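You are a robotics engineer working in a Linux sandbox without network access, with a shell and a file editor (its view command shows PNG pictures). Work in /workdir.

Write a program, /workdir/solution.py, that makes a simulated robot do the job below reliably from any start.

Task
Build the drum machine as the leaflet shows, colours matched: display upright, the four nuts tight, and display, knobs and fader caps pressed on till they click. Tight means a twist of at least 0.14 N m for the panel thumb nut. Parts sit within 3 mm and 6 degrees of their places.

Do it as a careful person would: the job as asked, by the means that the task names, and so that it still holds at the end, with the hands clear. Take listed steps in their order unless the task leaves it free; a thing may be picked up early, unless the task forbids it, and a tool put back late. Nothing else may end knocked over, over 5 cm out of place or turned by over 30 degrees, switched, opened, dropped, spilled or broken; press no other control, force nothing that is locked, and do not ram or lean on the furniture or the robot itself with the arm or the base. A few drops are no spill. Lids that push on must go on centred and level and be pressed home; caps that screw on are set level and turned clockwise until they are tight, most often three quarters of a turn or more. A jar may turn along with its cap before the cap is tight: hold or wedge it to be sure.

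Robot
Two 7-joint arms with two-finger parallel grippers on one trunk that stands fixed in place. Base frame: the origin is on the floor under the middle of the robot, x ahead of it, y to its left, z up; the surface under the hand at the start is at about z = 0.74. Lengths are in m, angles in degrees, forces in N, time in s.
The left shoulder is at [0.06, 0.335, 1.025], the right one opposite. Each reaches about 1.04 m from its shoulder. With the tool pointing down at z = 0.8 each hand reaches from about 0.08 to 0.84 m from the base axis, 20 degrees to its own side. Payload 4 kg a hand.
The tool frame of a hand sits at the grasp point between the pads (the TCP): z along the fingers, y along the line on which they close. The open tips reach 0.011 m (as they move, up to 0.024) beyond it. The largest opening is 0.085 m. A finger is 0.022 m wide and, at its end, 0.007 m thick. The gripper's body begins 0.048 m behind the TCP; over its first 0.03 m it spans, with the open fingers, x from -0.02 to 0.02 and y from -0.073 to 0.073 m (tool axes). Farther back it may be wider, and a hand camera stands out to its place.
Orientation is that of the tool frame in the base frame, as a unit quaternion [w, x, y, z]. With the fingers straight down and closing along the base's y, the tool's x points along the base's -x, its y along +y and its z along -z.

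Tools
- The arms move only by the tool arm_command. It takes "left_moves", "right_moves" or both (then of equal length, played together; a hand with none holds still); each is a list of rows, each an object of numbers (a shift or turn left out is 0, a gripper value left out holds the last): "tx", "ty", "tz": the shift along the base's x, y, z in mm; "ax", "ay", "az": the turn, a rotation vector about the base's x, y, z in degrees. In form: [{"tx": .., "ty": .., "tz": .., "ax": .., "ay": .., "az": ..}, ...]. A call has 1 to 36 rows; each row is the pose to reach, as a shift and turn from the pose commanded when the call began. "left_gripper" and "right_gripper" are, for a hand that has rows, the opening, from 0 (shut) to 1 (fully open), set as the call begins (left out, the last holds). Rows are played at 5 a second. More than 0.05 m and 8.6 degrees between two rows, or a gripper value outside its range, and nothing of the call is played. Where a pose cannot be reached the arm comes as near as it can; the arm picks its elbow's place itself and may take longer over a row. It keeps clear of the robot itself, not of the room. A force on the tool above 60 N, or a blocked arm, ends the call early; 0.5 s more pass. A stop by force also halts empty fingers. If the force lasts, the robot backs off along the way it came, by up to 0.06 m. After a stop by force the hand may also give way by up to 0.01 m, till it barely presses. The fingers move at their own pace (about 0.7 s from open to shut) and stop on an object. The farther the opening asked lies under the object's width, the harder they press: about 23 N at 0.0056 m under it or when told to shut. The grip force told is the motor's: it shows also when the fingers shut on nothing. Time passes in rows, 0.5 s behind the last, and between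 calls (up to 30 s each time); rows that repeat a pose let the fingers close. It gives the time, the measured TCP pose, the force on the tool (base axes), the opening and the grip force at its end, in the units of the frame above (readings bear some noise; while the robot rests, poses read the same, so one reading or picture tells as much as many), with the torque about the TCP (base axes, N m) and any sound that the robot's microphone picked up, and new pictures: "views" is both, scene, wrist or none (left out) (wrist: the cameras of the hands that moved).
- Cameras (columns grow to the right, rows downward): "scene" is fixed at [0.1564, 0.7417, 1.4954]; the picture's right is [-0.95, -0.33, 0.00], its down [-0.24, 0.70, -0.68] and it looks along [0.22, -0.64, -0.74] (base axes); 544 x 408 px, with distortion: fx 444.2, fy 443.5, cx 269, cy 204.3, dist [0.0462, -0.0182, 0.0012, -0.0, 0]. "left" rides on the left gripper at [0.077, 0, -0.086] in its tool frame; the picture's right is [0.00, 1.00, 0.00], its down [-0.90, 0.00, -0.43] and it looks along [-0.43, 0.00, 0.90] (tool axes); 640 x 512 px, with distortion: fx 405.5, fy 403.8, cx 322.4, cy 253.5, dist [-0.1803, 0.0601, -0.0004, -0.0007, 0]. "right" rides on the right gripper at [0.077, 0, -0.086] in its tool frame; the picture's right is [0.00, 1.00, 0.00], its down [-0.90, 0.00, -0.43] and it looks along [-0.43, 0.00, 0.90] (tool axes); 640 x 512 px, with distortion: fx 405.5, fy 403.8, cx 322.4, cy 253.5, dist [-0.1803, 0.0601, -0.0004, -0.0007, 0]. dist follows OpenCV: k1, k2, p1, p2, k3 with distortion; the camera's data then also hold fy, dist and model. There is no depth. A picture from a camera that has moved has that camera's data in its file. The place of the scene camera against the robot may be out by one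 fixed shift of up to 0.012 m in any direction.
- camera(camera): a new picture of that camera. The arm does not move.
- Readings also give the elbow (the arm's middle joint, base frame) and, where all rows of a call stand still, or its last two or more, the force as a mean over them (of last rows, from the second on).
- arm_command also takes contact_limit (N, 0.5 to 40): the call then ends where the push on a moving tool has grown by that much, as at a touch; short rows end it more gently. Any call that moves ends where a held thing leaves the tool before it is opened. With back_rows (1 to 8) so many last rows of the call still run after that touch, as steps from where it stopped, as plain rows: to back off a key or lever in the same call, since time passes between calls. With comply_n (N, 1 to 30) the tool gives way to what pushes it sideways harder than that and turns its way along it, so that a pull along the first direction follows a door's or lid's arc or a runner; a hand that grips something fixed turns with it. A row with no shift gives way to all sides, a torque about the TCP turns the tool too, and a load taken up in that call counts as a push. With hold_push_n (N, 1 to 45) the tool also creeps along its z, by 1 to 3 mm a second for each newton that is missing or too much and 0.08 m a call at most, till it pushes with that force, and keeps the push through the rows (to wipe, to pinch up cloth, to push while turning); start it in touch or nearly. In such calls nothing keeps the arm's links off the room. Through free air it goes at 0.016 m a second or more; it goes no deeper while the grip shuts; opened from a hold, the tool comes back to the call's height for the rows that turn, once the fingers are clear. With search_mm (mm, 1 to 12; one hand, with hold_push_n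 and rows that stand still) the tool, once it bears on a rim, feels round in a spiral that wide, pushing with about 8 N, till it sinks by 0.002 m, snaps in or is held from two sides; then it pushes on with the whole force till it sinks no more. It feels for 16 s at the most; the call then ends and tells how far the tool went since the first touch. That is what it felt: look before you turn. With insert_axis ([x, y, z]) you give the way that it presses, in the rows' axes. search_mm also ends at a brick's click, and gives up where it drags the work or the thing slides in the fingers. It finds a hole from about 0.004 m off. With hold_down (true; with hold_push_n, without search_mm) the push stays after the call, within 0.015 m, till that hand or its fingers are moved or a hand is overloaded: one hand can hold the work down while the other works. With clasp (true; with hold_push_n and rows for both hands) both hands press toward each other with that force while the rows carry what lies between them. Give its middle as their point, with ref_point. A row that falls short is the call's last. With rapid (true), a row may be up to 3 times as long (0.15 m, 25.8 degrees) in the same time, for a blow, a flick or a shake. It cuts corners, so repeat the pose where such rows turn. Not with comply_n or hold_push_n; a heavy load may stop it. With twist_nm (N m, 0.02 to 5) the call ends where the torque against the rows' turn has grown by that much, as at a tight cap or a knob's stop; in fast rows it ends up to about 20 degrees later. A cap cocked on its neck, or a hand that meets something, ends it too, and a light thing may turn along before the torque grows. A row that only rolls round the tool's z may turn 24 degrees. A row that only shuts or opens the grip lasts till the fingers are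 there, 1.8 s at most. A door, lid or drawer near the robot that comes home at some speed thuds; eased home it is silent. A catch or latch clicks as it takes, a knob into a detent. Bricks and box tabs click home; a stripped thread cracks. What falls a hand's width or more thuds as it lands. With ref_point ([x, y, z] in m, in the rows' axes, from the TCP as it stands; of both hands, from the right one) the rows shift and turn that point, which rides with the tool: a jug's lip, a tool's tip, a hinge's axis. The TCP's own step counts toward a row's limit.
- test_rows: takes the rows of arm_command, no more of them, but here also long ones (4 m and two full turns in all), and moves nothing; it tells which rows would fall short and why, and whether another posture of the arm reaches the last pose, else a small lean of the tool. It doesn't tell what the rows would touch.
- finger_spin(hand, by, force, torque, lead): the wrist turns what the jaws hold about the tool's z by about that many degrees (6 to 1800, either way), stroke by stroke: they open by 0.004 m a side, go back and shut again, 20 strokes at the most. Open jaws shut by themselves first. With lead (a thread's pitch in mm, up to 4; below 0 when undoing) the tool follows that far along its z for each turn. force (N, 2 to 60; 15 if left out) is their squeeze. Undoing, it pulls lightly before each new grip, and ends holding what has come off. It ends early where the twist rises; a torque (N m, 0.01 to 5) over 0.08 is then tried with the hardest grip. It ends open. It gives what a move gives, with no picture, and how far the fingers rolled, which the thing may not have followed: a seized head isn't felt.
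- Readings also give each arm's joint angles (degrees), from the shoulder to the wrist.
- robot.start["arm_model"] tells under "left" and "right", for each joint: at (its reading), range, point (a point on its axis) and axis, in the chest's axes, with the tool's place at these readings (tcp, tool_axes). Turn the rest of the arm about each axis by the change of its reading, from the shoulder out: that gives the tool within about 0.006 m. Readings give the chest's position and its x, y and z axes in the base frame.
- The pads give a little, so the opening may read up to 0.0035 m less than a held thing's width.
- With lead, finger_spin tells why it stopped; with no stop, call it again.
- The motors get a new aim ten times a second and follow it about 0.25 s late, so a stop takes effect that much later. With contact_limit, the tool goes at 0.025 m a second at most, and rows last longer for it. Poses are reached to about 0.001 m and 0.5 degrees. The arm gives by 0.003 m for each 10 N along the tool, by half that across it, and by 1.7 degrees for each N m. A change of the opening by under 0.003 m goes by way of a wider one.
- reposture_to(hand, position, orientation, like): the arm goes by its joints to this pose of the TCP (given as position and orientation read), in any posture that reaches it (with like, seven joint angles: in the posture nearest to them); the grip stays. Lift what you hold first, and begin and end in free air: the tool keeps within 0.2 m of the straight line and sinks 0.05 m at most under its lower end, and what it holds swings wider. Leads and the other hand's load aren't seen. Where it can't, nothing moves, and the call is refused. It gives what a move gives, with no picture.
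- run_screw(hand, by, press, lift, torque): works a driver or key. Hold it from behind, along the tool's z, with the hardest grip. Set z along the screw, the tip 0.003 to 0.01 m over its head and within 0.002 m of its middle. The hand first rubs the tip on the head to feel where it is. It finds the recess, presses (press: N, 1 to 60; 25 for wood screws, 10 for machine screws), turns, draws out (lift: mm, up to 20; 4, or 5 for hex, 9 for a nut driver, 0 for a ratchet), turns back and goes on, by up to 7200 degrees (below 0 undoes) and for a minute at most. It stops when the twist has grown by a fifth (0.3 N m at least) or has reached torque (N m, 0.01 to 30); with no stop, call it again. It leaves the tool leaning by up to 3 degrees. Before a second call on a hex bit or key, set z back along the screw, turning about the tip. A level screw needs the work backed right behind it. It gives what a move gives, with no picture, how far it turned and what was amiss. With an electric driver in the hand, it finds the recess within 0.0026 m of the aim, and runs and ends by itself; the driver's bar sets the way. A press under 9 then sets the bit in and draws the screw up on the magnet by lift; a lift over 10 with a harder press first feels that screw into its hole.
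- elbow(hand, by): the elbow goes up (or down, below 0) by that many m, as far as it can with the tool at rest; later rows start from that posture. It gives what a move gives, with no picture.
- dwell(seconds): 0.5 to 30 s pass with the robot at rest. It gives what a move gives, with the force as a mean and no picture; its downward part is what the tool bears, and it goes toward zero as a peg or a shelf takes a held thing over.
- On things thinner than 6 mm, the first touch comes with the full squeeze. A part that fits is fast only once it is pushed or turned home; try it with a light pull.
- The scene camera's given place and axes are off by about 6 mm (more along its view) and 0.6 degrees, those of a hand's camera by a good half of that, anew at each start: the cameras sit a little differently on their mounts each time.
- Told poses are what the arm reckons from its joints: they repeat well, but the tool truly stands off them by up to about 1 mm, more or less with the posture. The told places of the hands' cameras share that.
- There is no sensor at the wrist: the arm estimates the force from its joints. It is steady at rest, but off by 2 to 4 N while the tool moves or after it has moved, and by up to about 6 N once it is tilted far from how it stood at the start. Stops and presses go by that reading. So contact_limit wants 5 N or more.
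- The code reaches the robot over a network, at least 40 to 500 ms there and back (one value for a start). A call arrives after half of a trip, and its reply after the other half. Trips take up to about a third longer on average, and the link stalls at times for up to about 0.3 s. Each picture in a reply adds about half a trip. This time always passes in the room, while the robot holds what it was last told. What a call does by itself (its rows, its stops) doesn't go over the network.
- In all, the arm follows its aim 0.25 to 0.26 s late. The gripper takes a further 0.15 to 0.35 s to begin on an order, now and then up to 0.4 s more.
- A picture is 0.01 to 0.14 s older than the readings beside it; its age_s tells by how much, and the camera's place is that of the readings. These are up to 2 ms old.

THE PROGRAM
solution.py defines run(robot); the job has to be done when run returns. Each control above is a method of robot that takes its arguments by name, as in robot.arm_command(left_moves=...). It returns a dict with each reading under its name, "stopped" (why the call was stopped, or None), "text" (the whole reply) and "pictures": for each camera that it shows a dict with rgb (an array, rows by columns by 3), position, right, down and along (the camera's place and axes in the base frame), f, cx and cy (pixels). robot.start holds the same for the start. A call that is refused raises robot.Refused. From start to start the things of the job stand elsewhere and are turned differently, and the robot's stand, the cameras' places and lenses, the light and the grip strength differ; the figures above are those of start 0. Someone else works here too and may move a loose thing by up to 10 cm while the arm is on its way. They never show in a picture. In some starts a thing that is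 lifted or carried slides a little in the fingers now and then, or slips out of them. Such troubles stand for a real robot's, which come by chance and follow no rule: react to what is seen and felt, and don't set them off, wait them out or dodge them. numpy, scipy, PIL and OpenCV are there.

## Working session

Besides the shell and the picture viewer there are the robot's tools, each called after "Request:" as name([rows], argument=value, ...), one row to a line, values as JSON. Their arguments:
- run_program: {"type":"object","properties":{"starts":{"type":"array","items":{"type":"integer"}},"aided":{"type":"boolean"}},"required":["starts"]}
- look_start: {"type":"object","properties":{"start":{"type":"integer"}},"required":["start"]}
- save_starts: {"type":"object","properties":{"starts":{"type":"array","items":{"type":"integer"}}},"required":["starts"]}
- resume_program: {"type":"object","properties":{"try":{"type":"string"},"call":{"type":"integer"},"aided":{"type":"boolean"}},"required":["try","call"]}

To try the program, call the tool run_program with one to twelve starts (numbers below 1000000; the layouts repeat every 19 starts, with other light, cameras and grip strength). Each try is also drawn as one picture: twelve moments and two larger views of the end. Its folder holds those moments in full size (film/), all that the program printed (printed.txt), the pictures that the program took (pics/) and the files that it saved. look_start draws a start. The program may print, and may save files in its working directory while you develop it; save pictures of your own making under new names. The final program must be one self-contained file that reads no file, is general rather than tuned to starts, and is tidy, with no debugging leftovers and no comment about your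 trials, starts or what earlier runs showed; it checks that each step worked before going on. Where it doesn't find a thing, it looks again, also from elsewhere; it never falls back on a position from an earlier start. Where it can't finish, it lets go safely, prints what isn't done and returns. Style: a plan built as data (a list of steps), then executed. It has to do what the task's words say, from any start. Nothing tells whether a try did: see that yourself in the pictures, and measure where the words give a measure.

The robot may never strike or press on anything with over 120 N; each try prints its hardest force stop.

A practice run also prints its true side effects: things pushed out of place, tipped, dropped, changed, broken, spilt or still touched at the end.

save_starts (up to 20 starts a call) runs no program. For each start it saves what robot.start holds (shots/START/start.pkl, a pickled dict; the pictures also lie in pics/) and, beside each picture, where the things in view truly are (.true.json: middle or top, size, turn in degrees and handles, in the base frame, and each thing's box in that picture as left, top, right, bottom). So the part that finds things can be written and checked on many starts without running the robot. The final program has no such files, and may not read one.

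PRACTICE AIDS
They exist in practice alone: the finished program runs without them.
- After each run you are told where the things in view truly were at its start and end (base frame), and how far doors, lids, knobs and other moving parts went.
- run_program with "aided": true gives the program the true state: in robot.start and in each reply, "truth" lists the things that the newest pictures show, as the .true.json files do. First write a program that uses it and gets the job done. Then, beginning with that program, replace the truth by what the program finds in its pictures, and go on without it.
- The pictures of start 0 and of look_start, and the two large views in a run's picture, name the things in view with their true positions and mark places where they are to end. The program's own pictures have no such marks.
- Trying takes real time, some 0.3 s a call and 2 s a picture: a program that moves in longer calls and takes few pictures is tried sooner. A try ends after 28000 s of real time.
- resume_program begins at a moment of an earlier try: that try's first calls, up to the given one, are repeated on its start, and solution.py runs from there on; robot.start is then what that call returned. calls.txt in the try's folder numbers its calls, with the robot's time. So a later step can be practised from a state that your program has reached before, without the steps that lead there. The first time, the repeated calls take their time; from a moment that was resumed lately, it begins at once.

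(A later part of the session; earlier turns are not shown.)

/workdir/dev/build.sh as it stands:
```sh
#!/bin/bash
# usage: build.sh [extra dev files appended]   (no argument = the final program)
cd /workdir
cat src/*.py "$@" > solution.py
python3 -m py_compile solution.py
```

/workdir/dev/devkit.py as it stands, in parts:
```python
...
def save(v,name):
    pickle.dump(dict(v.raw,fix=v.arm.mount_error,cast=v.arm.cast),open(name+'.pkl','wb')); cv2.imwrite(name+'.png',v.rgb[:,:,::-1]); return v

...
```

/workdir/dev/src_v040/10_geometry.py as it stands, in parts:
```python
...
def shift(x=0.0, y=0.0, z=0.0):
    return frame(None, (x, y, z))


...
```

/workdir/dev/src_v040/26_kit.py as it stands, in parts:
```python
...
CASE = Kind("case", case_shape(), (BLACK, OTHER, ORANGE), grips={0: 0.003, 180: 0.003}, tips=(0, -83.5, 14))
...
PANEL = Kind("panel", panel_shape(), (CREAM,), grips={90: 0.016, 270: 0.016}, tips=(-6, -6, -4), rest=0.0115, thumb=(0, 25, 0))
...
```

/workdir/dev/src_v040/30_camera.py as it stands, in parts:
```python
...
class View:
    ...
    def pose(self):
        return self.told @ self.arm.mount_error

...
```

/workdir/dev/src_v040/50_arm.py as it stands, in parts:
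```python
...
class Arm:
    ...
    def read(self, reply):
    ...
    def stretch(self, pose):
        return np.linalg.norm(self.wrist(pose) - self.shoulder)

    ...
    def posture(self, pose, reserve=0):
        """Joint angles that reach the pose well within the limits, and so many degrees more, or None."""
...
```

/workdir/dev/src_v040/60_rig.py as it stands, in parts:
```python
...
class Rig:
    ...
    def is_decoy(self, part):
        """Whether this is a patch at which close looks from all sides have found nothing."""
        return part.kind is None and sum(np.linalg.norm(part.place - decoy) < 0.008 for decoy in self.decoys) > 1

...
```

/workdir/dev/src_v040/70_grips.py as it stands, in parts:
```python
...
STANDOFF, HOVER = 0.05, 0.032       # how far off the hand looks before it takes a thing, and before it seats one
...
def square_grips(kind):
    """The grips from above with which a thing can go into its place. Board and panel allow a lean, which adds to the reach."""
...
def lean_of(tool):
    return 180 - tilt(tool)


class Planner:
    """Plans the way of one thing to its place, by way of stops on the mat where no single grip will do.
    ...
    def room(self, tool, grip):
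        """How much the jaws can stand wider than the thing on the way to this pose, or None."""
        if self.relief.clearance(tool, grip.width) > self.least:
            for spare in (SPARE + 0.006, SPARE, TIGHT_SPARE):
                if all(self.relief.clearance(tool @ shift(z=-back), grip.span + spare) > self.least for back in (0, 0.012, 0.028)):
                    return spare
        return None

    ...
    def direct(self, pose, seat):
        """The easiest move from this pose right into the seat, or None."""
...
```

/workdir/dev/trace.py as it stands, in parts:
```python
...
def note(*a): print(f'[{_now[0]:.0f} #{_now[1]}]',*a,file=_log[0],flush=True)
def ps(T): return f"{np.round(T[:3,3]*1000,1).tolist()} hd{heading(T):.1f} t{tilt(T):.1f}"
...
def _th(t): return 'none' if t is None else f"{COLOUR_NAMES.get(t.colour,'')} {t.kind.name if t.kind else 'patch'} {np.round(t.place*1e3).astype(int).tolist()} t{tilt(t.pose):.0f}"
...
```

View /workdir/view/a.png

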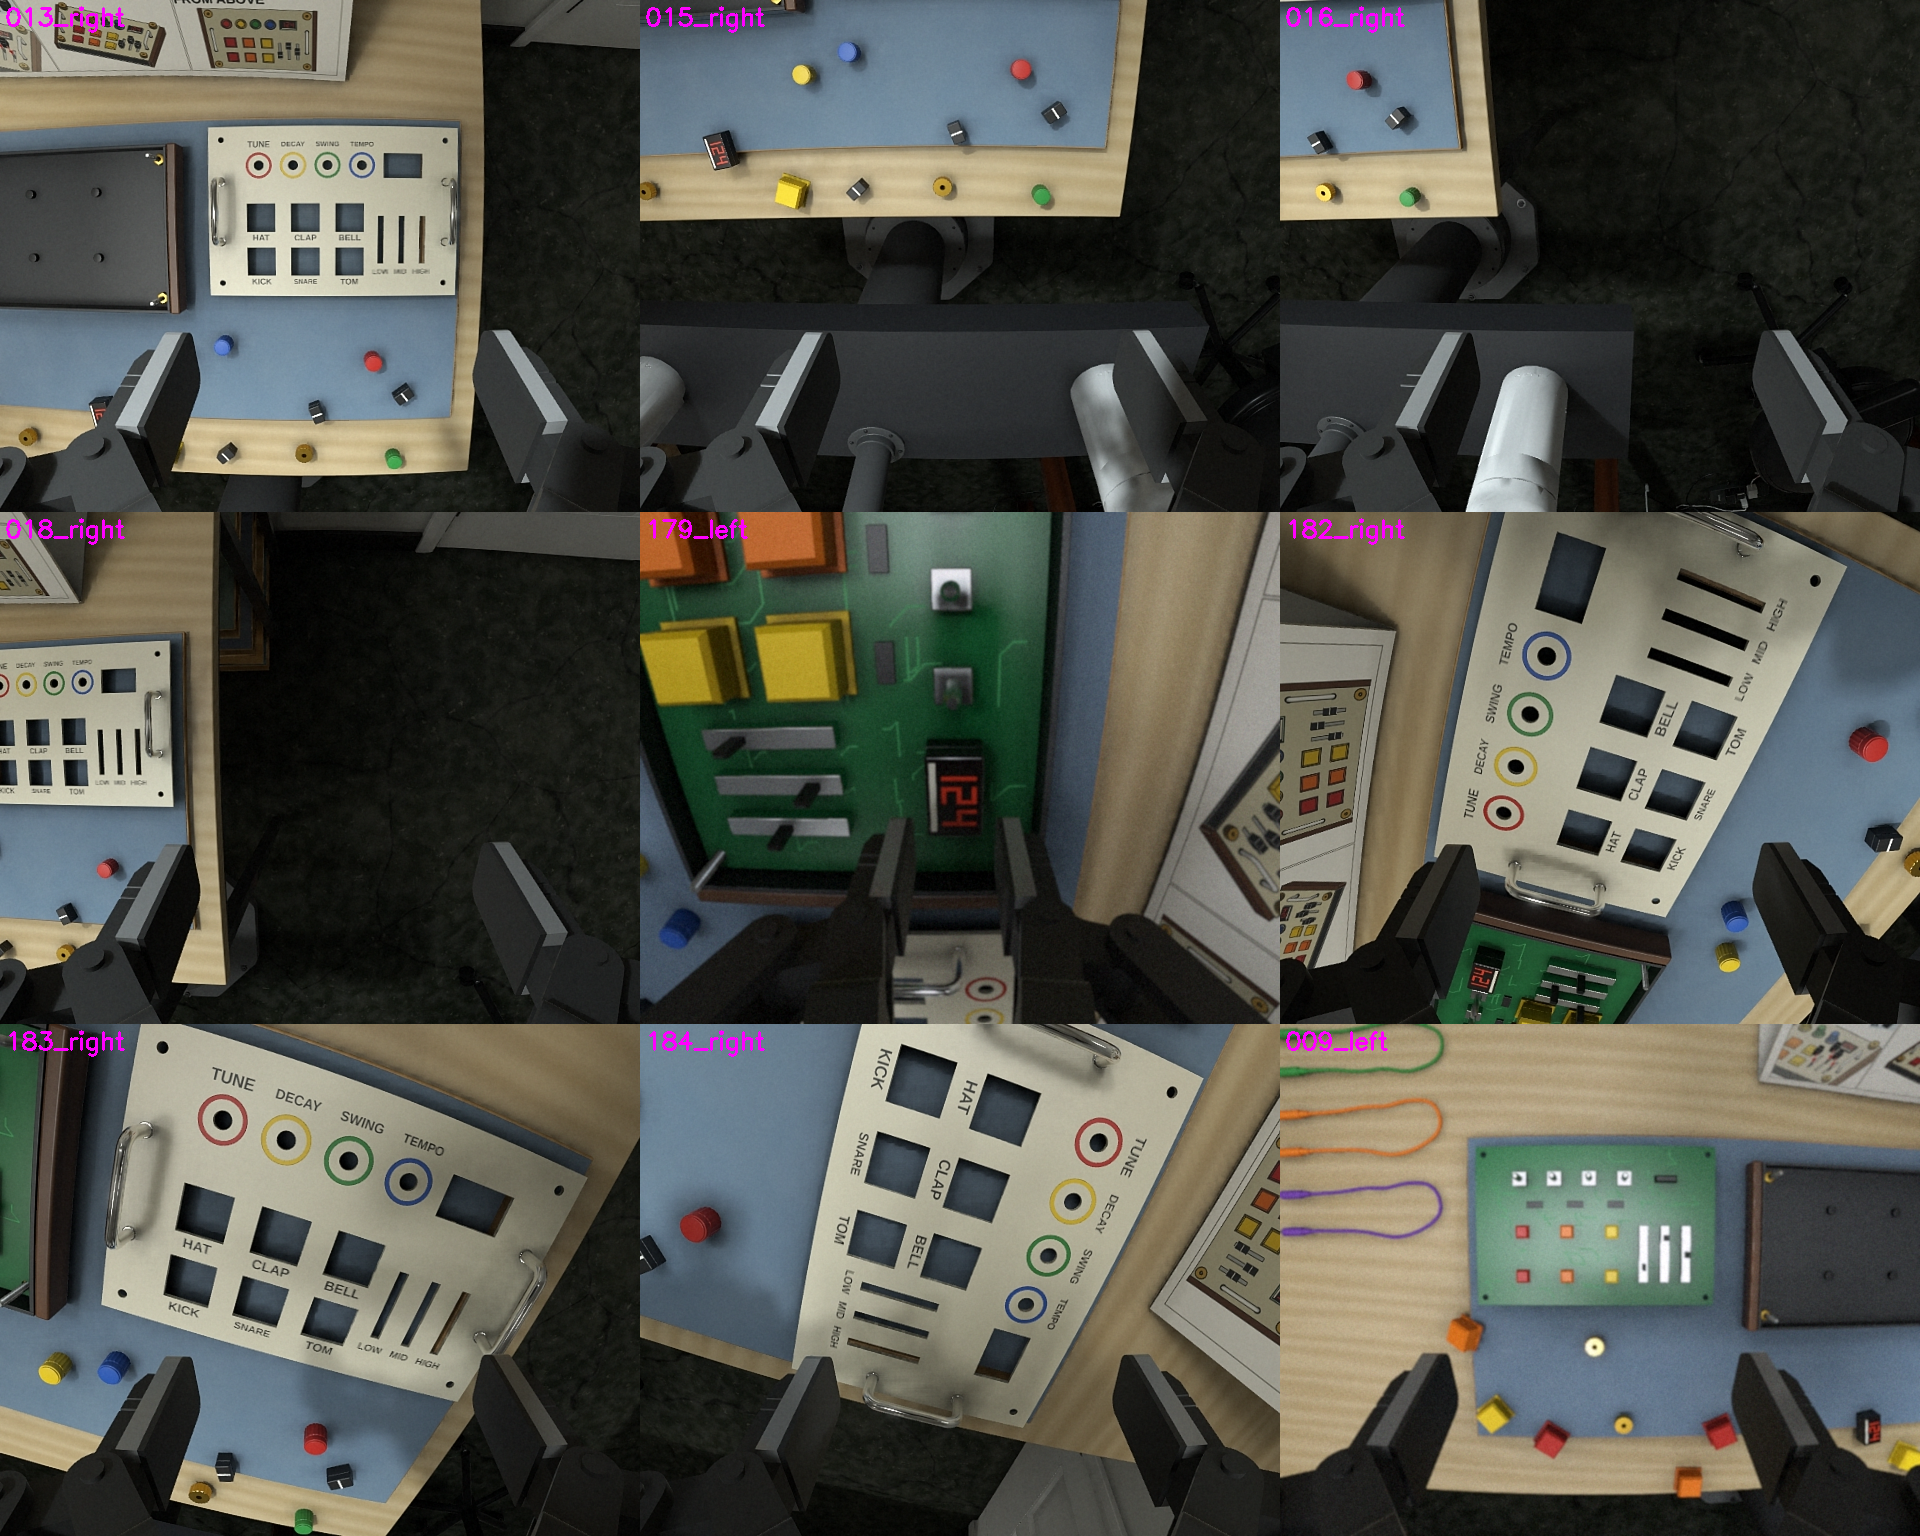

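```bash
cd /workdir; cat > dev/stopper.py <<'EOF'

_perf2=perform
def perform(b,step):
    if 'panel' in step.title:
        note('PARTS',[( _th(p),round(p.breadth*1e3),p.fitted,b.rig.is_decoy(p)) for p in b.bench.parts])
        note('LARGE',{k.name:ps(t.pose) for k,t in b.bench.large.items()},{k.name:ps(t.pose) for k,t in b.bench.rests.items()},ps(b.bench.mat.pose))
        panel=b.bench.large[PANEL]; seat=b.bench.large[CASE].pose@b.bench.front@shift(z=.029)
        P=Planner(b.rig,panel); note('DIRECT',P.direct(panel.pose,seat) is not None,b.bench.front.round(1).tolist(),[a.barred for a in b.rig.arms])
        np.save('relief.npy',P.relief.heights)
        for arm in b.rig.arms:
            for g in square_grips(PANEL):
                out=[]
                for tool,back in ((panel.pose@g.pose,STANDOFF),(seat@shift(z=PANEL.rest)@g.pose,HOVER)):
                    poses=tool,tool@shift(z=-back),shift(z=HOVER)@tool
                    out.append(([round(float(arm.stretch(p)),3) for p in poses],P.room(tool,g),[None if arm.posture(p,3) is None else int(arm.posture(p,3)[6]) for p in poses]))
                note(arm.name,round(lean_of(seat@g.pose)),out)
        return False
    return _perf2(b,step)
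EOF
dev/build.sh dev/trace.py dev/stopper.py
```

```text
(no output)
```

Request:
run_program(starts=[123])

```text
start 123: the program ran to its end; ended at 484 s after 146 calls; force stops 0; side effects: none; picture: runs/043_start123/film.png
truly, at the start (base frame, m): drum machine case middle [0.608, 0.144, 0.769], turned -90.0 degrees; drum circuit board middle [0.629, 0.434, 0.776], turned -90.0 degrees; red drum pad middle [0.404, 0.296, 0.759], turned 24.0 degrees; orange drum pad middle [0.517, 0.574, 0.758], turned 160.0 degrees; yellow drum pad middle [0.426, 0.544, 0.759], turned 129.0 degrees; red drum pad middle [0.397, 0.483, 0.759], turned 146.0 degrees; orange drum pad middle [0.336, 0.327, 0.75], turned 177.0 degrees; yellow drum pad middle [0.348, 0.048, 0.75], turned 69.0 degrees; drum machine panel middle [0.624, -0.146, 0.777], turned -90.0 degrees; tempo display middle [0.398, 0.114, 0.758], turned -171.0 degrees; panel thumb nut middle [0.355, 0.227, 0.746], turned 79.0 degrees; panel thumb nut middle [0.505, 0.435, 0.755], turned -100.0 degrees; panel thumb nut middle [0.417, 0.404, 0.755], turned 180.0 degrees; panel thumb nut middle [0.352, -0.114, 0.746], turned -47.0 degrees; red encoder knob middle [0.467, -0.188, 0.758], turned 38.0 degrees; yellow encoder knob middle [0.467, 0.014, 0.758], turned -172.0 degrees
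truly, at the end (base frame, m): drum machine case middle [0.608, 0.144, 0.769], turned -90.0 degrees; drum circuit board middle [0.609, 0.144, 0.776], turned -90.0 degrees; red drum pad middle [0.603, 0.216, 0.774], turned 0.0 degrees; orange drum pad middle [0.559, 0.172, 0.774], turned 90.0 degrees; yellow drum pad middle [0.603, 0.128, 0.774], turned 90.0 degrees; red drum pad middle [0.559, 0.216, 0.774], turned 90.0 degrees; orange drum pad middle [0.602, 0.173, 0.774], turned 90.0 degrees; yellow drum pad middle [0.559, 0.129, 0.774], turned 90.0 degrees; drum machine panel middle [0.624, -0.146, 0.777], turned -90.0 degrees; tempo display middle [0.655, 0.075, 0.772], turned -90.0 degrees; panel thumb nut middle [0.355, 0.227, 0.746], turned 79.0 degrees; panel thumb nut middle [0.505, 0.435, 0.755], turned -100.0 degrees; panel thumb nut middle [0.417, 0.404, 0.755], turned 180.0 degrees; panel thumb nut middle [0.352, -0.114, 0.746], turned -47.0 degrees; red encoder knob middle [0.467, -0.188, 0.758], turned 38.0 degrees; yellow encoder knob middle [0.467, 0.014, 0.758], turned -172.0 degrees
Not done: fit the panel; fit the rear left nut; fit the front left nut; fit the front right nut; fit the rear right nut; fit the red knob; fit the yellow knob; fit the green knob; fit the blue knob; fit the left fader cap; fit the middle fader cap; fit the right fader cap
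time 484.2
```

```bash
cd /workdir; tail -28 runs/043_start123/log.txt | cut -c1-1800; grep -n -E "stock|seen .*none|seen [0-9]v at [^:]*: *$" runs/043_start123/log.txt | cut -c1-900; sed -n 185,255p src/40_bench.py
```

```text
[468 #140]     confirm>deck s0.62 [-0.1, 0.1, -0.2] hd-0.1 t0.0
[473 #142]     arm_comma left {'hold_push_n': 10} [654.5, 75.5, 795.0] F [-1.5, 3.2, 10.0] w 0.0221 []
[473 #142]     lowered True [-0.3, -0.0, 3.9] hd-0.0 t0.3 F[-1.5, 3.2, 10.0]
[475 #143]     arm_comma left {'hold_push_n': 16} [654.6, 75.4, 791.1] F [-4.2, 3.8, 16.5] w 0.0221 ['heard: snap']
[479 #145] PARTS [(' patch [349, -25, 749] t0', 16, False, np.False_), (' patch [406, -129, 758] t0', 16, False, np.False_), (' patch [428, -223, 758] t0', 13, False, np.False_), ('red patch [467, -187, 758] t0', 19, False, np.False_), ('yellow patch [352, -114, 749] t0', 19, False, np.False_), ('yellow patch [355, 227, 749] t0', 19, False, np.False_), ('green patch [343, -216, 749] t0', 19, False, np.False_), ('blue patch [485, -31, 758] t0', 19, False, np.False_), ('red pad [602, 216, 773] t0', 31, True, False), ('orange pad [602, 172, 773] t0', 31, True, False), ('yellow pad [602, 128, 773] t0', 31, True, False), ('red pad [558, 216, 773] t0', 31, True, False), ('orange pad [558, 172, 773] t0', 31, True, False), ('yellow pad [558, 128, 773] t0', 31, True, False), ('yellow patch [417, 404, 758] t0', 17, False, np.False_), ('yellow patch [505, 435, 758] t0', 17, False, np.False_), (' display [654, 75, 771] t0', 28, True, False), ('yellow patch [467, 14, 758] t0', 18, False, np.False_)]
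[479 #145] LARGE {'board': '[608.3, 143.7, 762.5] hd-90.1 t0.0', 'panel': '[625.4, -146.8, 763.7] hd-90.1 t0.0', 'case': '[608.5, 143.5, 747.2] hd-90.1 t0.0'} {'board': '[628.5, 432.9, 762.3] hd-90.1 t0.0', 'panel': '[625.4, -146.8, 763.7] hd-90.1 t0.0'} [558.9, 143.1, 748.7] hd-90.2 t0.0
[479 #145] DIRECT False [[1.0, 0.0, 0.0, 0.0], [0.0, 1.0, 0.0, 0.0], [0.0, 0.0, 1.0, 0.0], [0.0, 0.0, 0.0, 1.0]] [[], []]
[479 #145] left 0 [([0.736, 0.742, 0.739], 0.014, [None, None, None]), ([0.579, 0.585, 0.585], None, [152, 153, 153])]
[479 #145] left 5 [([0.758, 0.767, 0.761], 0.014, [None, None, None]), ([0.606, 0.614, 0.611], None, [155, 155, 155])]
[479 #145] left 5 [([0.714, 0.717, 0.718], 0.014, [134, 134, 134]), ([0.551, 0.555, 0.558], None, [149, 150, 150])]
[479 #145] left 10 [([0.78, 0.793, 0.784], 0.014, [None, None, None]), ([0.632, 0.643, 0.638], None, [157, 157, 157])]
[479 #145] left 10 [([0.693, 0.693, 0.696], 0.014, [129, 129, 130]), ([0.524, 0.525, 0.531], None, [144, 145, 146])]
[479 #145] left 0 [([0.736, 0.742, 0.739], 0.014, [None, None, None]), ([0.579, 0.585, 0.585], None, [-27, -26, -26])]
[479 #145] left 5 [([0.714, 0.717, 0.718], 0.014, [-45, -45, -45]), ([0.551, 0.555, 0.558], None, [-30, -29, -29])]
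[479 #145] left 5 [([0.758, 0.767, 0.761], 0.014, [None, None, None]), ([0.606, 0.614, 0.611], None, [-24, -24, -24])]
[479 #145] left 10 [([0.693, 0.693, 0.696], 0.014, [-50, -50, -49]), ([0.524, 0.525, 0.531], None, [-35, -34, -33])]
[479 #145] left 10 [([0.78, 0.793, 0.784], 0.014, [None, None, None]), ([0.632, 0.643, 0.638], None, [-22, -22, -22])]
[479 #145] right 0 [([0.596, 0.603, 0.6], 0.014, [152, 153, 152]), ([0.733, 0.738, 0.738], None, [None, None, None])]
[479 #145] right 5 [([0.623, 0.634, 0.627], 0.014, [155, 155, 155]), ([0.755, 0.761, 0.759], None, [None, None, None])]
[479 #145] right 5 [([0.568, 0.572, 0.573], 0.014, [148, 149, 149]), ([0.712, 0.715, 0.717], None, [132, 132, 132])]
[479 #145] right 10 [([0.65, 0.665, 0.654], 0.014, [157, 157, 157]), ([0.776, 0.785, 0.781], None, [None, None, None])]
[479 #145] right 10 [([0.541, 0.541, 0.546], 0.014, [143, 145, 145]), ([0.691, 0.692, 0.696], None, [127, 127, 128])]
[479 #145] right 0 [([0.596, 0.603, 0.6], 0.014, [-27, -26, -27]), ([0.733, 0.738, 0.738], None, [None, None, None])]
[479 #145] right 5 [([0.568, 0.572, 0.573], 0.014, [-31, -30, -30]), ([0.712, 0.715, 0.717], None, [-47, -47, -47])]
[479 #145] right 5 [([0.623, 0.634, 0.627], 0.014, [-24, -24, -24]), ([0.755, 0.761, 0.759], None, [None, None, None])]
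[479 #145] right 10 [([0.541, 0.541, 0.546], 0.014, [-36, -34, -34]), ([0.691, 0.692, 0.696], None, [-52, -52, -51])]
[479 #145] right 10 [([0.65, 0.665, 0.654], 0.014, [-22, -22, -22]), ([0.776, 0.785, 0.781], None, [None, None, None])]
[484 #146] END cpu 52
29:[102 #24]   case [607.8, 143.8, 748.7] hd-90.2 t0.0 stock 21: k23@400,115 k16@349,-25 k16@406,-129 k13@428,-223 r35@397,482 r35@404,296 r19@394,111 r19@467,-187 o38@333,327 o35@516,572 o22@733,608 y36@349,48 y31@427,544 y19@352,-114 y19@466,14 y19@355,227 y18@417,403 y17@505,435 y10@622,463 g19@343,-216 b19@485,-31
34:[118 #27]     seen 2v at [622, 463, 771]: 
110:[388 #117]     seen 2v at [398, 491, 754]: 
        return (self.floor(points, margin) - points[:, 2]).max()

    def buries(self, point):
        """Whether this point lies in a wall of the case or in the floor, where the middle of no part can be."""
        inside = carry(inverse(self.large[CASE].pose), point)
        return self.sunk(point[None]) > -0.001 or max(wall.depth(inside) for wall in CASE_WALLS) > -0.003

    def evidence(self, view, points, without=None):
        """The labels at these points, with all plain ground as BLUE_MAT and all that is accounted for as UNSEEN."""
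        flat = points.reshape(-1, 3)
        labels = view.labels_at(flat)

        def beyond(points, z):
            return points + (points - view.eye) * ((z - points[:, 2]) / (points[:, 2] - view.eye[2]))[:, None]

        labels[labels == WOOD] = BLUE_MAT
        labels[(labels <= BLACK) & ~self.on_table(beyond(flat, self.table), 0.002)] = UNSEEN
        for thing in reversed(self.known(without)):
            index = np.flatnonzero((labels != BLUE_MAT) & (labels != UNSEEN) & thing.spans(flat, 0.05))
            here, shape = flat[index], thing.kind.shape
            ground = beyond(here, self.floor(here) + 0.0003)
            if thing.kind in RAILS:
                if thing is self.deck or not thing.fitted:
                    behind = thing.covers(beyond(here, self.table), view.eye)
                    labels[index[behind & (labels[index] == OTHER)]] = BLACK if thing.kind is PANEL else BLUE_MAT
                    labels[index[behind & np.isin(labels[index], thing.kind.colours)]] = BLUE_MAT
                face = beyond(here, thing.pose[2, 3] - 0.0004)
                covered = thing.covers(face, view.eye, shape.marks) & (labels[index] < RED)
                for colour, at in SHAFTS.items() if thing.kind is PANEL else ():
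                    radius = np.linalg.norm(face - carry(thing.pose, np.r_[at, 0] * MM), axis=1)
                    covered |= (labels[index] == colour) & (np.abs(radius - RING_RADIUS) < 0.003)
                covered &= thing.pose[2, 3] > ground[:, 2] - 0.004
                covered |= thing.covers(ground, view.eye, shape.solids[1:])
            else:
                covered = thing.covers(ground, view.eye)
            if thing.kind is CASE:
                reflected = (CREAM, GREEN) if self.deck.kind is BOARD else (CREAM,)
                covered &= np.isin(labels[index], CASE.colours + reflected) | (thing.spans(here, -0.005) & (thing is self.deck))
            elif thing.kind in SMALL_KINDS:
                covered &= (labels[index] < BLACK) | (np.abs(labels[index].astype(int) - thing.colour) < 2)
            labels[index[covered]] = UNSEEN
        return labels.reshape(points.shape[:-1])

    def spot_parts(self, views, low, high, step):
        """Notes each patch of colour in this rectangle that nothing known accounts for."""
        points = lattice(low, high, step)
        points[..., 2] = self.floor(points) + 0.009
        votes = tally(points, (self.evidence(view, points) for view in views))
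        seen = votes[..., OTHER:].sum(-1)
        raised = (votes[..., BLUE_MAT] < 0.5 * seen) & self.on_table(points, -0.008) & ~self.is_cluttered(points)
        raised &= self.mat.spans(points, 0.16)
        colours = np.where(votes[..., RED:].sum(-1) >= 0.3 * seen, RED + votes[..., RED:].argmax(-1), BLACK)
        aloft = points[..., 2] > self.mat.pose[2, 3] + 0.012      # where slots, stems and the like cut a patch to pieces

        def cell(part):
            return tuple(((part.place[:2] - low) / step).round().astype(int))

        def inside(part):
            return all(5 <= k < size - 5 for k, size in zip(cell(part), seen.shape))

        self.parts = [part for part in self.parts if part.kind or not (inside(part) and seen[cell(part)] > 0)]
        for colour in range(BLACK, BLUE + 1):
            mask = raised & (colours == colour)
            mask |= cleaned(cleaned(mask, 1, 0.0035 / step), 0.014 / step) & aloft
            for patch in patches(cleaned(mask, 0.002 / step, 0.007 / step)):
                breadth = np.sqrt(patch.sum()) * step
                share = votes[patch][:, colour].sum() / max(seen[patch].sum(), 1)
                part = Thing(None, shift(*points[patch].mean(0)), colour, breadth)
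                long, short = rectangle(points[patch], 0)[1]
                if 0.009 < breadth < 0.07 and long < 3 * short and share > 0.2 and inside(part):
                    self.parts.append(part)
```

```bash
cd /workdir; sed -n 1,62p runs/043_start123/log.txt | cut -c1-200; grep -h -A0 "LARGE" runs/*/log.txt | wc -l; sed -n 95,207p src/30_camera.py
```

```text
[0 #0] STEP survey the bench
[32 #8]     reposture left  [300.6, 580.5, 1029.6] F [1.1, 1.6, 0.2] w 0.0853 []
[47 #12] STEP calibrate the right camera
[73 #17]     hunt s0.95 [-6.5, 6.6, 0.7] hd0.0 t0.0
[73 #17]     hunt s0.95 [-0.0, 0.0, -0.0] hd-0.0 t0.1
[73 #17]     hunt s0.90 [-2.5, 6.9, 1.4] hd-0.0 t0.0
[73 #17]     hunt s0.92 [0.0, 0.0, -0.1] hd-0.0 t0.2
[73 #17]     hunt s0.90 [0.8, 1.7, 0.3] hd0.0 t0.0
[73 #17]     hunt s0.90 [0.0, 0.0, -0.0] hd-0.0 t0.1
[73 #17]     hunt s0.92 [-3.2, -1.7, 1.0] hd0.0 t0.0
[73 #17]     hunt s0.93 [0.0, -0.0, -0.0] hd-0.0 t0.1
[73 #17]     hunt s0.93 [-6.7, -0.3, 1.4] hd0.0 t0.0
[73 #17]     hunt s0.94 [-0.0, -0.0, -0.1] hd-0.0 t0.2
[73 #17]   cam [-4.4, -3.3, 2.0, 0.0, 0.1, 0.1]
[73 #17] STEP calibrate the left camera
[81 #19]     reposture right  [299.0, -579.6, 1029.8] F [-0.9, -0.9, -0.2] w 0.0853 []
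[102 #24]     hunt s0.55 [7.8, -2.1, -0.3] hd-0.0 t0.0
[102 #24]     hunt s0.69 [-0.2, 0.0, 0.0] hd-0.1 t1.2
[102 #24]     hunt s0.50 [3.9, -3.6, 0.0] hd-0.2 t0.0
[102 #24]     hunt s0.64 [0.1, 0.1, -0.3] hd-0.1 t0.9
[102 #24]     hunt s0.62 [1.8, -2.3, -0.5] hd-0.1 t0.0
[102 #24]     hunt s0.69 [0.0, -0.0, -0.0] hd0.0 t0.2
[102 #24]     hunt s0.62 [2.4, 1.8, -0.5] hd-0.3 t0.0
[102 #24]     hunt s0.70 [-0.0, 0.1, 0.2] hd0.1 t0.6
[102 #24]     hunt s0.50 [6.4, 2.2, -0.9] hd-0.2 t0.0
[102 #24]     hunt s0.66 [0.5, -0.2, 0.8] hd-0.1 t1.1
[102 #24]   cam [1.9, -3.6, 2.3, -0.5, 0.3, 0.1]
[102 #24] STEP spot the small parts
[102 #24]   case [607.8, 143.8, 748.7] hd-90.2 t0.0 stock 21: k23@400,115 k16@349,-25 k16@406,-129 k13@428,-223 r35@397,482 r35@404,296 r19@394,111 r19@467,-187 o38@333,327 o35@516,572 o22@733,608 y36
[102 #24] STEP make the case ready
[109 #25]   lettering True
[109 #25] STEP fit the board
[109 #25]   plan  board [628, 433, 775] t0: none
[118 #27]     seen 2v at [622, 463, 771]: 
[128 #30]   plan  board [628, 433, 775] t0: left seat cost0.3 w0.057/0.065 lean0
[136 #33]     measure>deck s0.64 [0.5, -0.2, -1.1] hd0.0 t0.0
[141 #34]     confirm>deck s0.69 [-0.3, 0.2, -0.1] hd0.0 t0.2
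[146 #36]     grasped w0.0567
[150 #38]     in hand [0.0, -0.6, 0.1] hd0.1 t0.1
[152 #39]     in hand [0.0, -0.6, 0.0] hd0.1 t0.1
[154 #40]     lowered True [0.1, 1.1, 0.7] hd0.0 t0.2 F[1.7, -0.4, 1.9]
[168 #45]     measure>deck s0.69 [-0.0, 0.1, 1.1] hd0.0 t0.2
[168 #45]     measure>deck s0.71 [0.2, 0.3, -0.2] hd0.0 t0.0
[168 #45] STEP fit the rear red pad
[175 #47]     seen 2v at [404, 296, 756]: 1.49 e0.49 red pad [403, 296, 759] t1 | 1.49 e0.48 red pad [403, 296, 759] t1
[175 #47]   plan red pad [403, 296, 759] t0: left seat cost0.1 w0.026/0.034 lean0
[181 #48]     confirm s0.50 [-0.1, -0.0, -0.0] hd-0.1 t0.0
[185 #50]     grasped w0.026
[189 #52]     in hand [0.2, -0.1, -0.1] hd0.0 t0.0
[189 #52]     confirm>deck s0.62 [0.0, -0.3, -0.3] hd-0.0 t0.0
[192 #53]     lowered True [-0.1, -0.1, 0.3] hd-0.0 t0.2 F[2.4, 0.1, 0.0]
[194 #55]     looks_seated>deck s0.64 [-0.0, -0.2, 0.3] hd0.0 t0.0
[194 #55]     looks_seated s0.54 [-0.1, 0.1, -1.8] hd0.2 t0.0
[194 #55] STEP fit the rear orange pad
[202 #57]     seen 2v at [333, 327, 749]: 1.52 e0.52 orange pad [335, 326, 750] t0 | 1.51 e0.52 orange pad [335, 326, 750] t0
[202 #57]   plan orange pad [335, 326, 750] t0: left seat cost0.8 w0.026/0.034 lean0
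[208 #58]     confirm s0.69 [0.2, 0.1, 0.0] hd-0.2 t0.0
[212 #60]     grasped w0.026
[218 #62]     in hand [0.3, 0.2, -0.3] hd-0.0 t0.0
[218 #62]     confirm>deck s0.65 [-0.2, 0.3, -0.1] hd-0.0 t0.0
[221 #63]     lowered True [-0.5, -0.5, 0.8] hd0.1 t0.1 F[0.7, 1.4, 1.6]
[223 #65]     looks_seated>deck s0.68 [0.0, -0.2, 0.4] hd0.0 t0.0
1
            keep &= ~thing.covers(points, self.eye)
        index, outline, points = index[keep], outline[keep], points[keep]
        if not len(index):
            return Edges(self, np.zeros((0, 3)), np.zeros((0, 2)), np.zeros((0, 2)), np.zeros(0), outline)
        pixels = self.project(points)
        along = unit(self.project(points + 1e-4 * shape.along[index] @ pose[:3, :3].T) - pixels)
        across = along[:, ::-1] * [-1, 1]
        steps = np.arange(-reach - 1, reach + 1.01, 0.5)
        line = pixels[:, None] + steps[:, None] * across[:, None]
        profile = sum(self.sample(self.tone, line + k * along[:, None]) for k in (-1, 0, 1)) / 3
        slope = np.linalg.norm(profile[:, 2:] - profile[:, :-2], axis=2)
        before, here, after, steps = slope[:, :-2], slope[:, 1:-1], slope[:, 2:], steps[2:-2]
        merit = np.where((here >= before) & (here > after), np.minimum(here, 25) * np.exp(-(steps / reach) ** 2), 0)
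        best = np.arange(len(index)), merit.argmax(1)
        weight = np.clip((here[best] - 4) / 12, 0, 1) * (merit[best] > 0)
        fine = 0.25 * (before - after)[best] / np.minimum((before - 2 * here + after)[best], -1e-6)
        offset = np.where(weight > 0, steps[best[1]] + fine, 0)
        return Edges(self, shape.points[index], pixels + offset[:, None] * across, across, weight, outline)


@dataclass
class Edges:
    view: View
    points: np.ndarray
    found: np.ndarray
    across: np.ndarray
    weight: np.ndarray
    outline: np.ndarray

    def misses(self, pose, camera=None):
        seen = carry(inverse(self.view.pose if camera is None else camera) @ pose, self.points)
        return ((self.view.pixels(seen) - self.found) * self.across).sum(1)


def camera_frame(picture):
    u, _, vt = np.linalg.svd(np.c_[picture["right"], picture["down"], picture["along"]])
    return frame(u @ vt, picture["position"])


def robust_step(misses, weight, scale, stiffness, drift=0.0):
    """One Gauss-Newton step that discounts outliers; `stiffness` pulls `drift` back to zero."""
    count = len(stiffness)
    start = misses(np.zeros(count))
    slopes = np.stack([(misses(probe) - start) / 1e-5 for probe in 1e-5 * np.eye(count)], 1)
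    step = np.zeros(count)
    for _ in range(4):
        weighted = slopes.T * (weight / (1 + ((start + slopes @ step) / scale) ** 2))
        step = -np.linalg.solve(weighted @ slopes + np.diag(stiffness), weighted @ start + stiffness * drift)
    return step


FREE = np.array([1e4, 1e4, 1e4, 200, 200, 200])
FLAT = np.array([1e4, 1e4, 1e12, 1e10, 1e10, 200])
LEVEL = np.array([1e4, 1e4, 1e4, 1e10, 1e10, 200])
BETWEEN_JAWS = np.array([1e4, 1e4, 1e4, 1e10, 200, 1e10])
WIDE_FIT, CLOSE_FIT = (14, 10, 7, 5, 3, 2, 1.5), (6, 4, 3, 2, 1.5)


def track(views, shape, pose, reaches, stiffness=FREE, cover=(), pivot=None):
    """Fits the shape's edges to the pictures; gives the pose and the share of its edges that were found there.

    The stiffness holds along the axes of `pivot`, or else along the shape's own. `cover` are things that may hide it.
    """
    lever = np.eye(4) if pivot is None else inverse(pose) @ pivot

    def moved(step):
        return nudge(pose @ lever, step) @ inverse(lever)

    for reach in reaches:
        found = [view.edges(shape, pose, reach, cover) for view in views]
        weight = np.concatenate([e.weight for e in found])
        if weight.sum() < 8:
            return pose, 0.0
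        pose = moved(robust_step(lambda step: np.concatenate([e.misses(moved(step)) for e in found]), weight, reach / 3, stiffness))
    misses = np.concatenate([e.misses(pose) for e in found])
    return pose, float(np.mean(weight * np.exp(-0.5 * (misses / 0.7) ** 2)))


def hunt(view, shape, pose):
    """Fits a large shape that lies about level, from starts ever farther round this pose till one takes."""
    best = pose, 0.0
    for x, y in sorted(itertools.product(np.linspace(-0.016, 0.016, 5), repeat=2), key=np.linalg.norm):
        rough = track([view], shape, pose @ shift(x, y), (28, 20, 14, 10, 7), LEVEL)[0]
        best = max(best, track([view], shape, rough, CLOSE_FIT), key=lambda fit: fit[1])
        if best[1] > 0.6:
            break
    return best


def calibrate(arm, views, shape, poses, height):
    """Finds how the hand's camera truly sits on its mount, from its own fingers and one thing seen from several sides.

    `poses` are the fits of that thing in the single pictures; it lies at about this height. Gives its pose in all of them together.
    """
    stiffness = np.r_[[5e3] * 3, [2e3] * 3, FREE + [0, 0, 1e8, 0, 0, 0], [2e8] * 3, [5e5] * 3]
    pose, slack = poses[0], np.zeros(6)
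    things = [view.edges(shape, own, 1.5) for view, own in zip(views, poses)]
    for count, reach in enumerate((40, 20, 16, 12, 8, 5, 3, 2, 1.5, 1.5)):
        if count > 5:
            things = [view.edges(shape, pose, reach) for view in views]
        fingers = [view.edges(view.fingers, nudge(view.tool, slack), reach) for view in views if count > 1]

        def misses(step):
            error, moved = nudge(arm.mount_error, step[:6]), nudge(pose, step[6:12])
            return np.concatenate([e.misses(moved, e.view.told @ error) for e in things] +
                                  [e.misses(nudge(e.view.tool, slack + step[12:]), e.view.told @ error) for e in fingers])

        weight = np.concatenate([e.weight for e in things] + [e.weight * e.outline for e in fingers])
        rise = pose[2, 3] - height
        drift = np.r_[twist_of(arm.mount_error), Z * rise * (abs(rise) < 0.004), np.zeros(3), slack]
        step = robust_step(misses, weight, reach / 3, stiffness, drift)
        arm.mount_error, pose, slack = nudge(arm.mount_error, step[:6]), nudge(pose, step[6:12]), slack + step[12:]
    return pose
```

```bash
cd /workdir; cat > dev/tz.py <<'EOF'
import glob,re
rows=[]
for f in sorted(glob.glob('/workdir/runs/0[2-4]*/log.txt')):
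    L=open(f).read().split('\n'); out=[]
    for name in ('board','panel'):
        i=next((k for k,l in enumerate(L) if f'STEP fit the {name}' in l),None)
        if i is None: continue
        j=next((k for k in range(i+1,len(L)) if 'STEP' in L[k]),len(L))
        z=[float(re.search(r', (-?[\d.]+)\] hd',l).group(1)) for l in L[i:j] if 'measure>deck' in l]
        out.append((name,z[:5],sum('pressed' in l for l in L[i:j])))
    if out: print(f.split('/')[3],out)
EOF
python3 dev/tz.py | cut -c1-170 | tail -60
```

```text
021_start22 [('board', [-0.2, 1.0, 0.0], 0), ('panel', [-0.2, 0.9, 0.0], 0)]
021_start27 [('board', [-1.2, 1.1, 0.3], 0), ('panel', [1.0, 3.5, 0.8, -0.0, -0.1], 0)]
021_start34 [('board', [-0.6, 1.5, -0.1], 0), ('panel', [0.6, 0.5, -0.4], 0)]
021_start36 [('board', [-0.8, 0.8, 0.1], 0), ('panel', [1.1, 0.3, -0.3], 0)]
022_start39 [('board', [-0.3, 0.8, -0.1], 0), ('panel', [0.3, 0.5, -0.2], 0)]
022_start40 [('board', [0.2, 0.4, -0.2], 0), ('panel', [-0.0, 0.8, -0.2], 0)]
022_start42 [('board', [-0.1, 0.9, 0.1], 0), ('panel', [-0.5, 1.6, 1.4, -0.3, 0.4], 0)]
022_start43 [('board', [-0.7, 0.8, 0.1], 0), ('panel', [0.0, 0.3, -0.2], 0)]
022_start44 [('board', [-0.1, 0.7, -0.1], 0), ('panel', [0.6, 0.4, -0.2], 0)]
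022_start45 [('board', [-0.4, 0.4, -0.3], 0), ('panel', [0.1, 0.5, -0.4], 0)]
023_start38 [('board', [-0.6, 0.8, -0.0], 0), ('panel', [0.5, 0.5, -0.3], 0)]
023_start41 [('board', [-0.1, 0.8, 0.1], 0), ('panel', [-0.1, 0.5, -0.3], 0)]
023_start46 [('board', [-0.7, 5.0, -0.3, -0.0, 1.1], 0), ('panel', [0.6, 0.4, -0.4], 0)]
023_start47 [('board', [-0.1, 0.8, 0.1], 0), ('panel', [-0.4, -0.1, 0.0, 0.2, -0.2], 0)]
023_start48 [('board', [-0.1, 0.7, 0.1], 0), ('panel', [0.2, 0.4, -0.1], 0)]
023_start49 [('board', [-0.7, -0.3, 0.3, -0.3, 0.1], 0), ('panel', [0.5, 0.4, -0.3], 0)]
023_start50 [('board', [0.1, 0.7, 0.1], 0), ('panel', [0.1, 0.1, -0.3, 0.1, 0.2], 0)]
023_start51 [('board', [-1.1, 1.4, -0.1], 0), ('panel', [1.1, 0.1, -0.5], 0)]
023_start52 [('board', [-0.7, 0.6, -0.1], 0), ('panel', [0.4, 0.6, -0.3], 0)]
023_start54 [('board', [-0.7, 0.6, 0.0], 0), ('panel', [-0.2, 0.7, -0.3], 0)]
023_start55 [('board', [0.0, 0.7, -0.0], 0), ('panel', [-0.6, 0.6, -0.2], 0)]
023_start56 [('board', [-1.2, 1.0, -0.3], 0), ('panel', [1.0, 0.4, -0.4], 0)]
026_start57 [('board', [0.0, 0.7, -0.1], 0), ('panel', [0.2, 0.4, -0.3], 0)]
026_start58 [('board', [-0.4, 0.6, -0.1], 0), ('panel', [-0.2, 0.8, -0.2], 0)]
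026_start60 [('board', [-0.5, 1.0, -0.2], 0), ('panel', [0.9, 0.0, -0.4], 0)]
026_start63 [('board', [-0.5, 0.8, -0.1], 0), ('panel', [0.4, 0.5, -0.3], 0)]
026_start65 [('board', [-0.1, 0.7, -0.1], 0), ('panel', [-0.4, 0.5, -0.2], 0)]
026_start66 [('board', [-0.3, 0.6, -0.2], 0), ('panel', [0.1, 0.5, -0.3], 0)]
026_start67 [('board', [-0.2, -1.3, 0.2, -0.1, 0.2], 0), ('panel', [0.5, 2.0, 0.2, 0.3, -0.4], 0)]
026_start69 [('board', [0.1, 0.6, 0.1], 0), ('panel', [-0.3, 0.6, -0.2], 0)]
026_start71 [('board', [-0.4, 0.5, -0.2], 0), ('panel', [0.3, 1.0, -0.1], 0)]
026_start73 [('board', [-0.5, 0.8, -0.0], 0), ('panel', [0.1, 0.4, -0.4], 0)]
026_start74 [('board', [-0.5, 0.9, -0.1], 0), ('panel', [-0.5, 1.0, -0.1], 0)]
026_start75 [('board', [-0.7, 0.8, 0.2], 0), ('panel', [-0.3, 0.5, -0.4], 0)]
028_start76 [('board', [-0.6, 0.8, -0.0], 0), ('panel', [-0.1, 0.8, -0.2], 0)]
030_start76 [('board', [-0.7, -0.5, -0.0, -0.3, 0.2], 0), ('panel', [0.2, -0.0, -1.7, -0.3, 0.3], 0)]
030_start77 [('board', [-0.7, -0.1, 0.2, 0.1, -0.2], 0), ('panel', [0.5, -0.4, 0.6, -0.5, 0.2], 0)]
030_start86 [('board', [-0.0, 0.3, -0.0, 0.3, -0.1], 0)]
031_start78 [('board', [-0.1, 0.4, -0.4], 0), ('panel', [-0.0, 0.5, -0.4], 0)]
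031_start80 [('board', [-0.5, 0.7, 0.1], 0), ('panel', [-0.6, 0.7, -0.1], 0)]
031_start82 [('board', [-0.3, 0.4, -0.2], 0), ('panel', [-0.3, 0.9, -0.2], 0)]
031_start88 [('board', [0.1, 0.6, -0.2], 0), ('panel', [-0.3, 0.5, -0.2], 0)]
039_start104 [('board', [-0.7, 0.4, -0.3], 0), ('panel', [-0.0, 0.4, -0.4], 0)]
039_start105 [('board', [-1.1, 1.3, -0.0], 0), ('panel', [0.1, 1.0, -0.3], 0)]
039_start106 [('board', [-0.4, 1.2, -0.1], 0), ('panel', [-0.1, 0.5, -0.2], 0)]
039_start107 [('board', [0.0, 0.9, -0.1], 0), ('panel', [0.8, 0.3, -0.4], 0)]
039_start108 [('board', [-0.6, 0.8, -0.1], 0), ('panel', [-0.5, 1.1, -0.0], 0)]
039_start109 [('board', [-0.5, 1.0, -0.2], 0), ('panel', [0.3, 0.4, -0.3], 0)]
043_start123 [('board', [-1.1, 1.1, -0.2], 0)]
```

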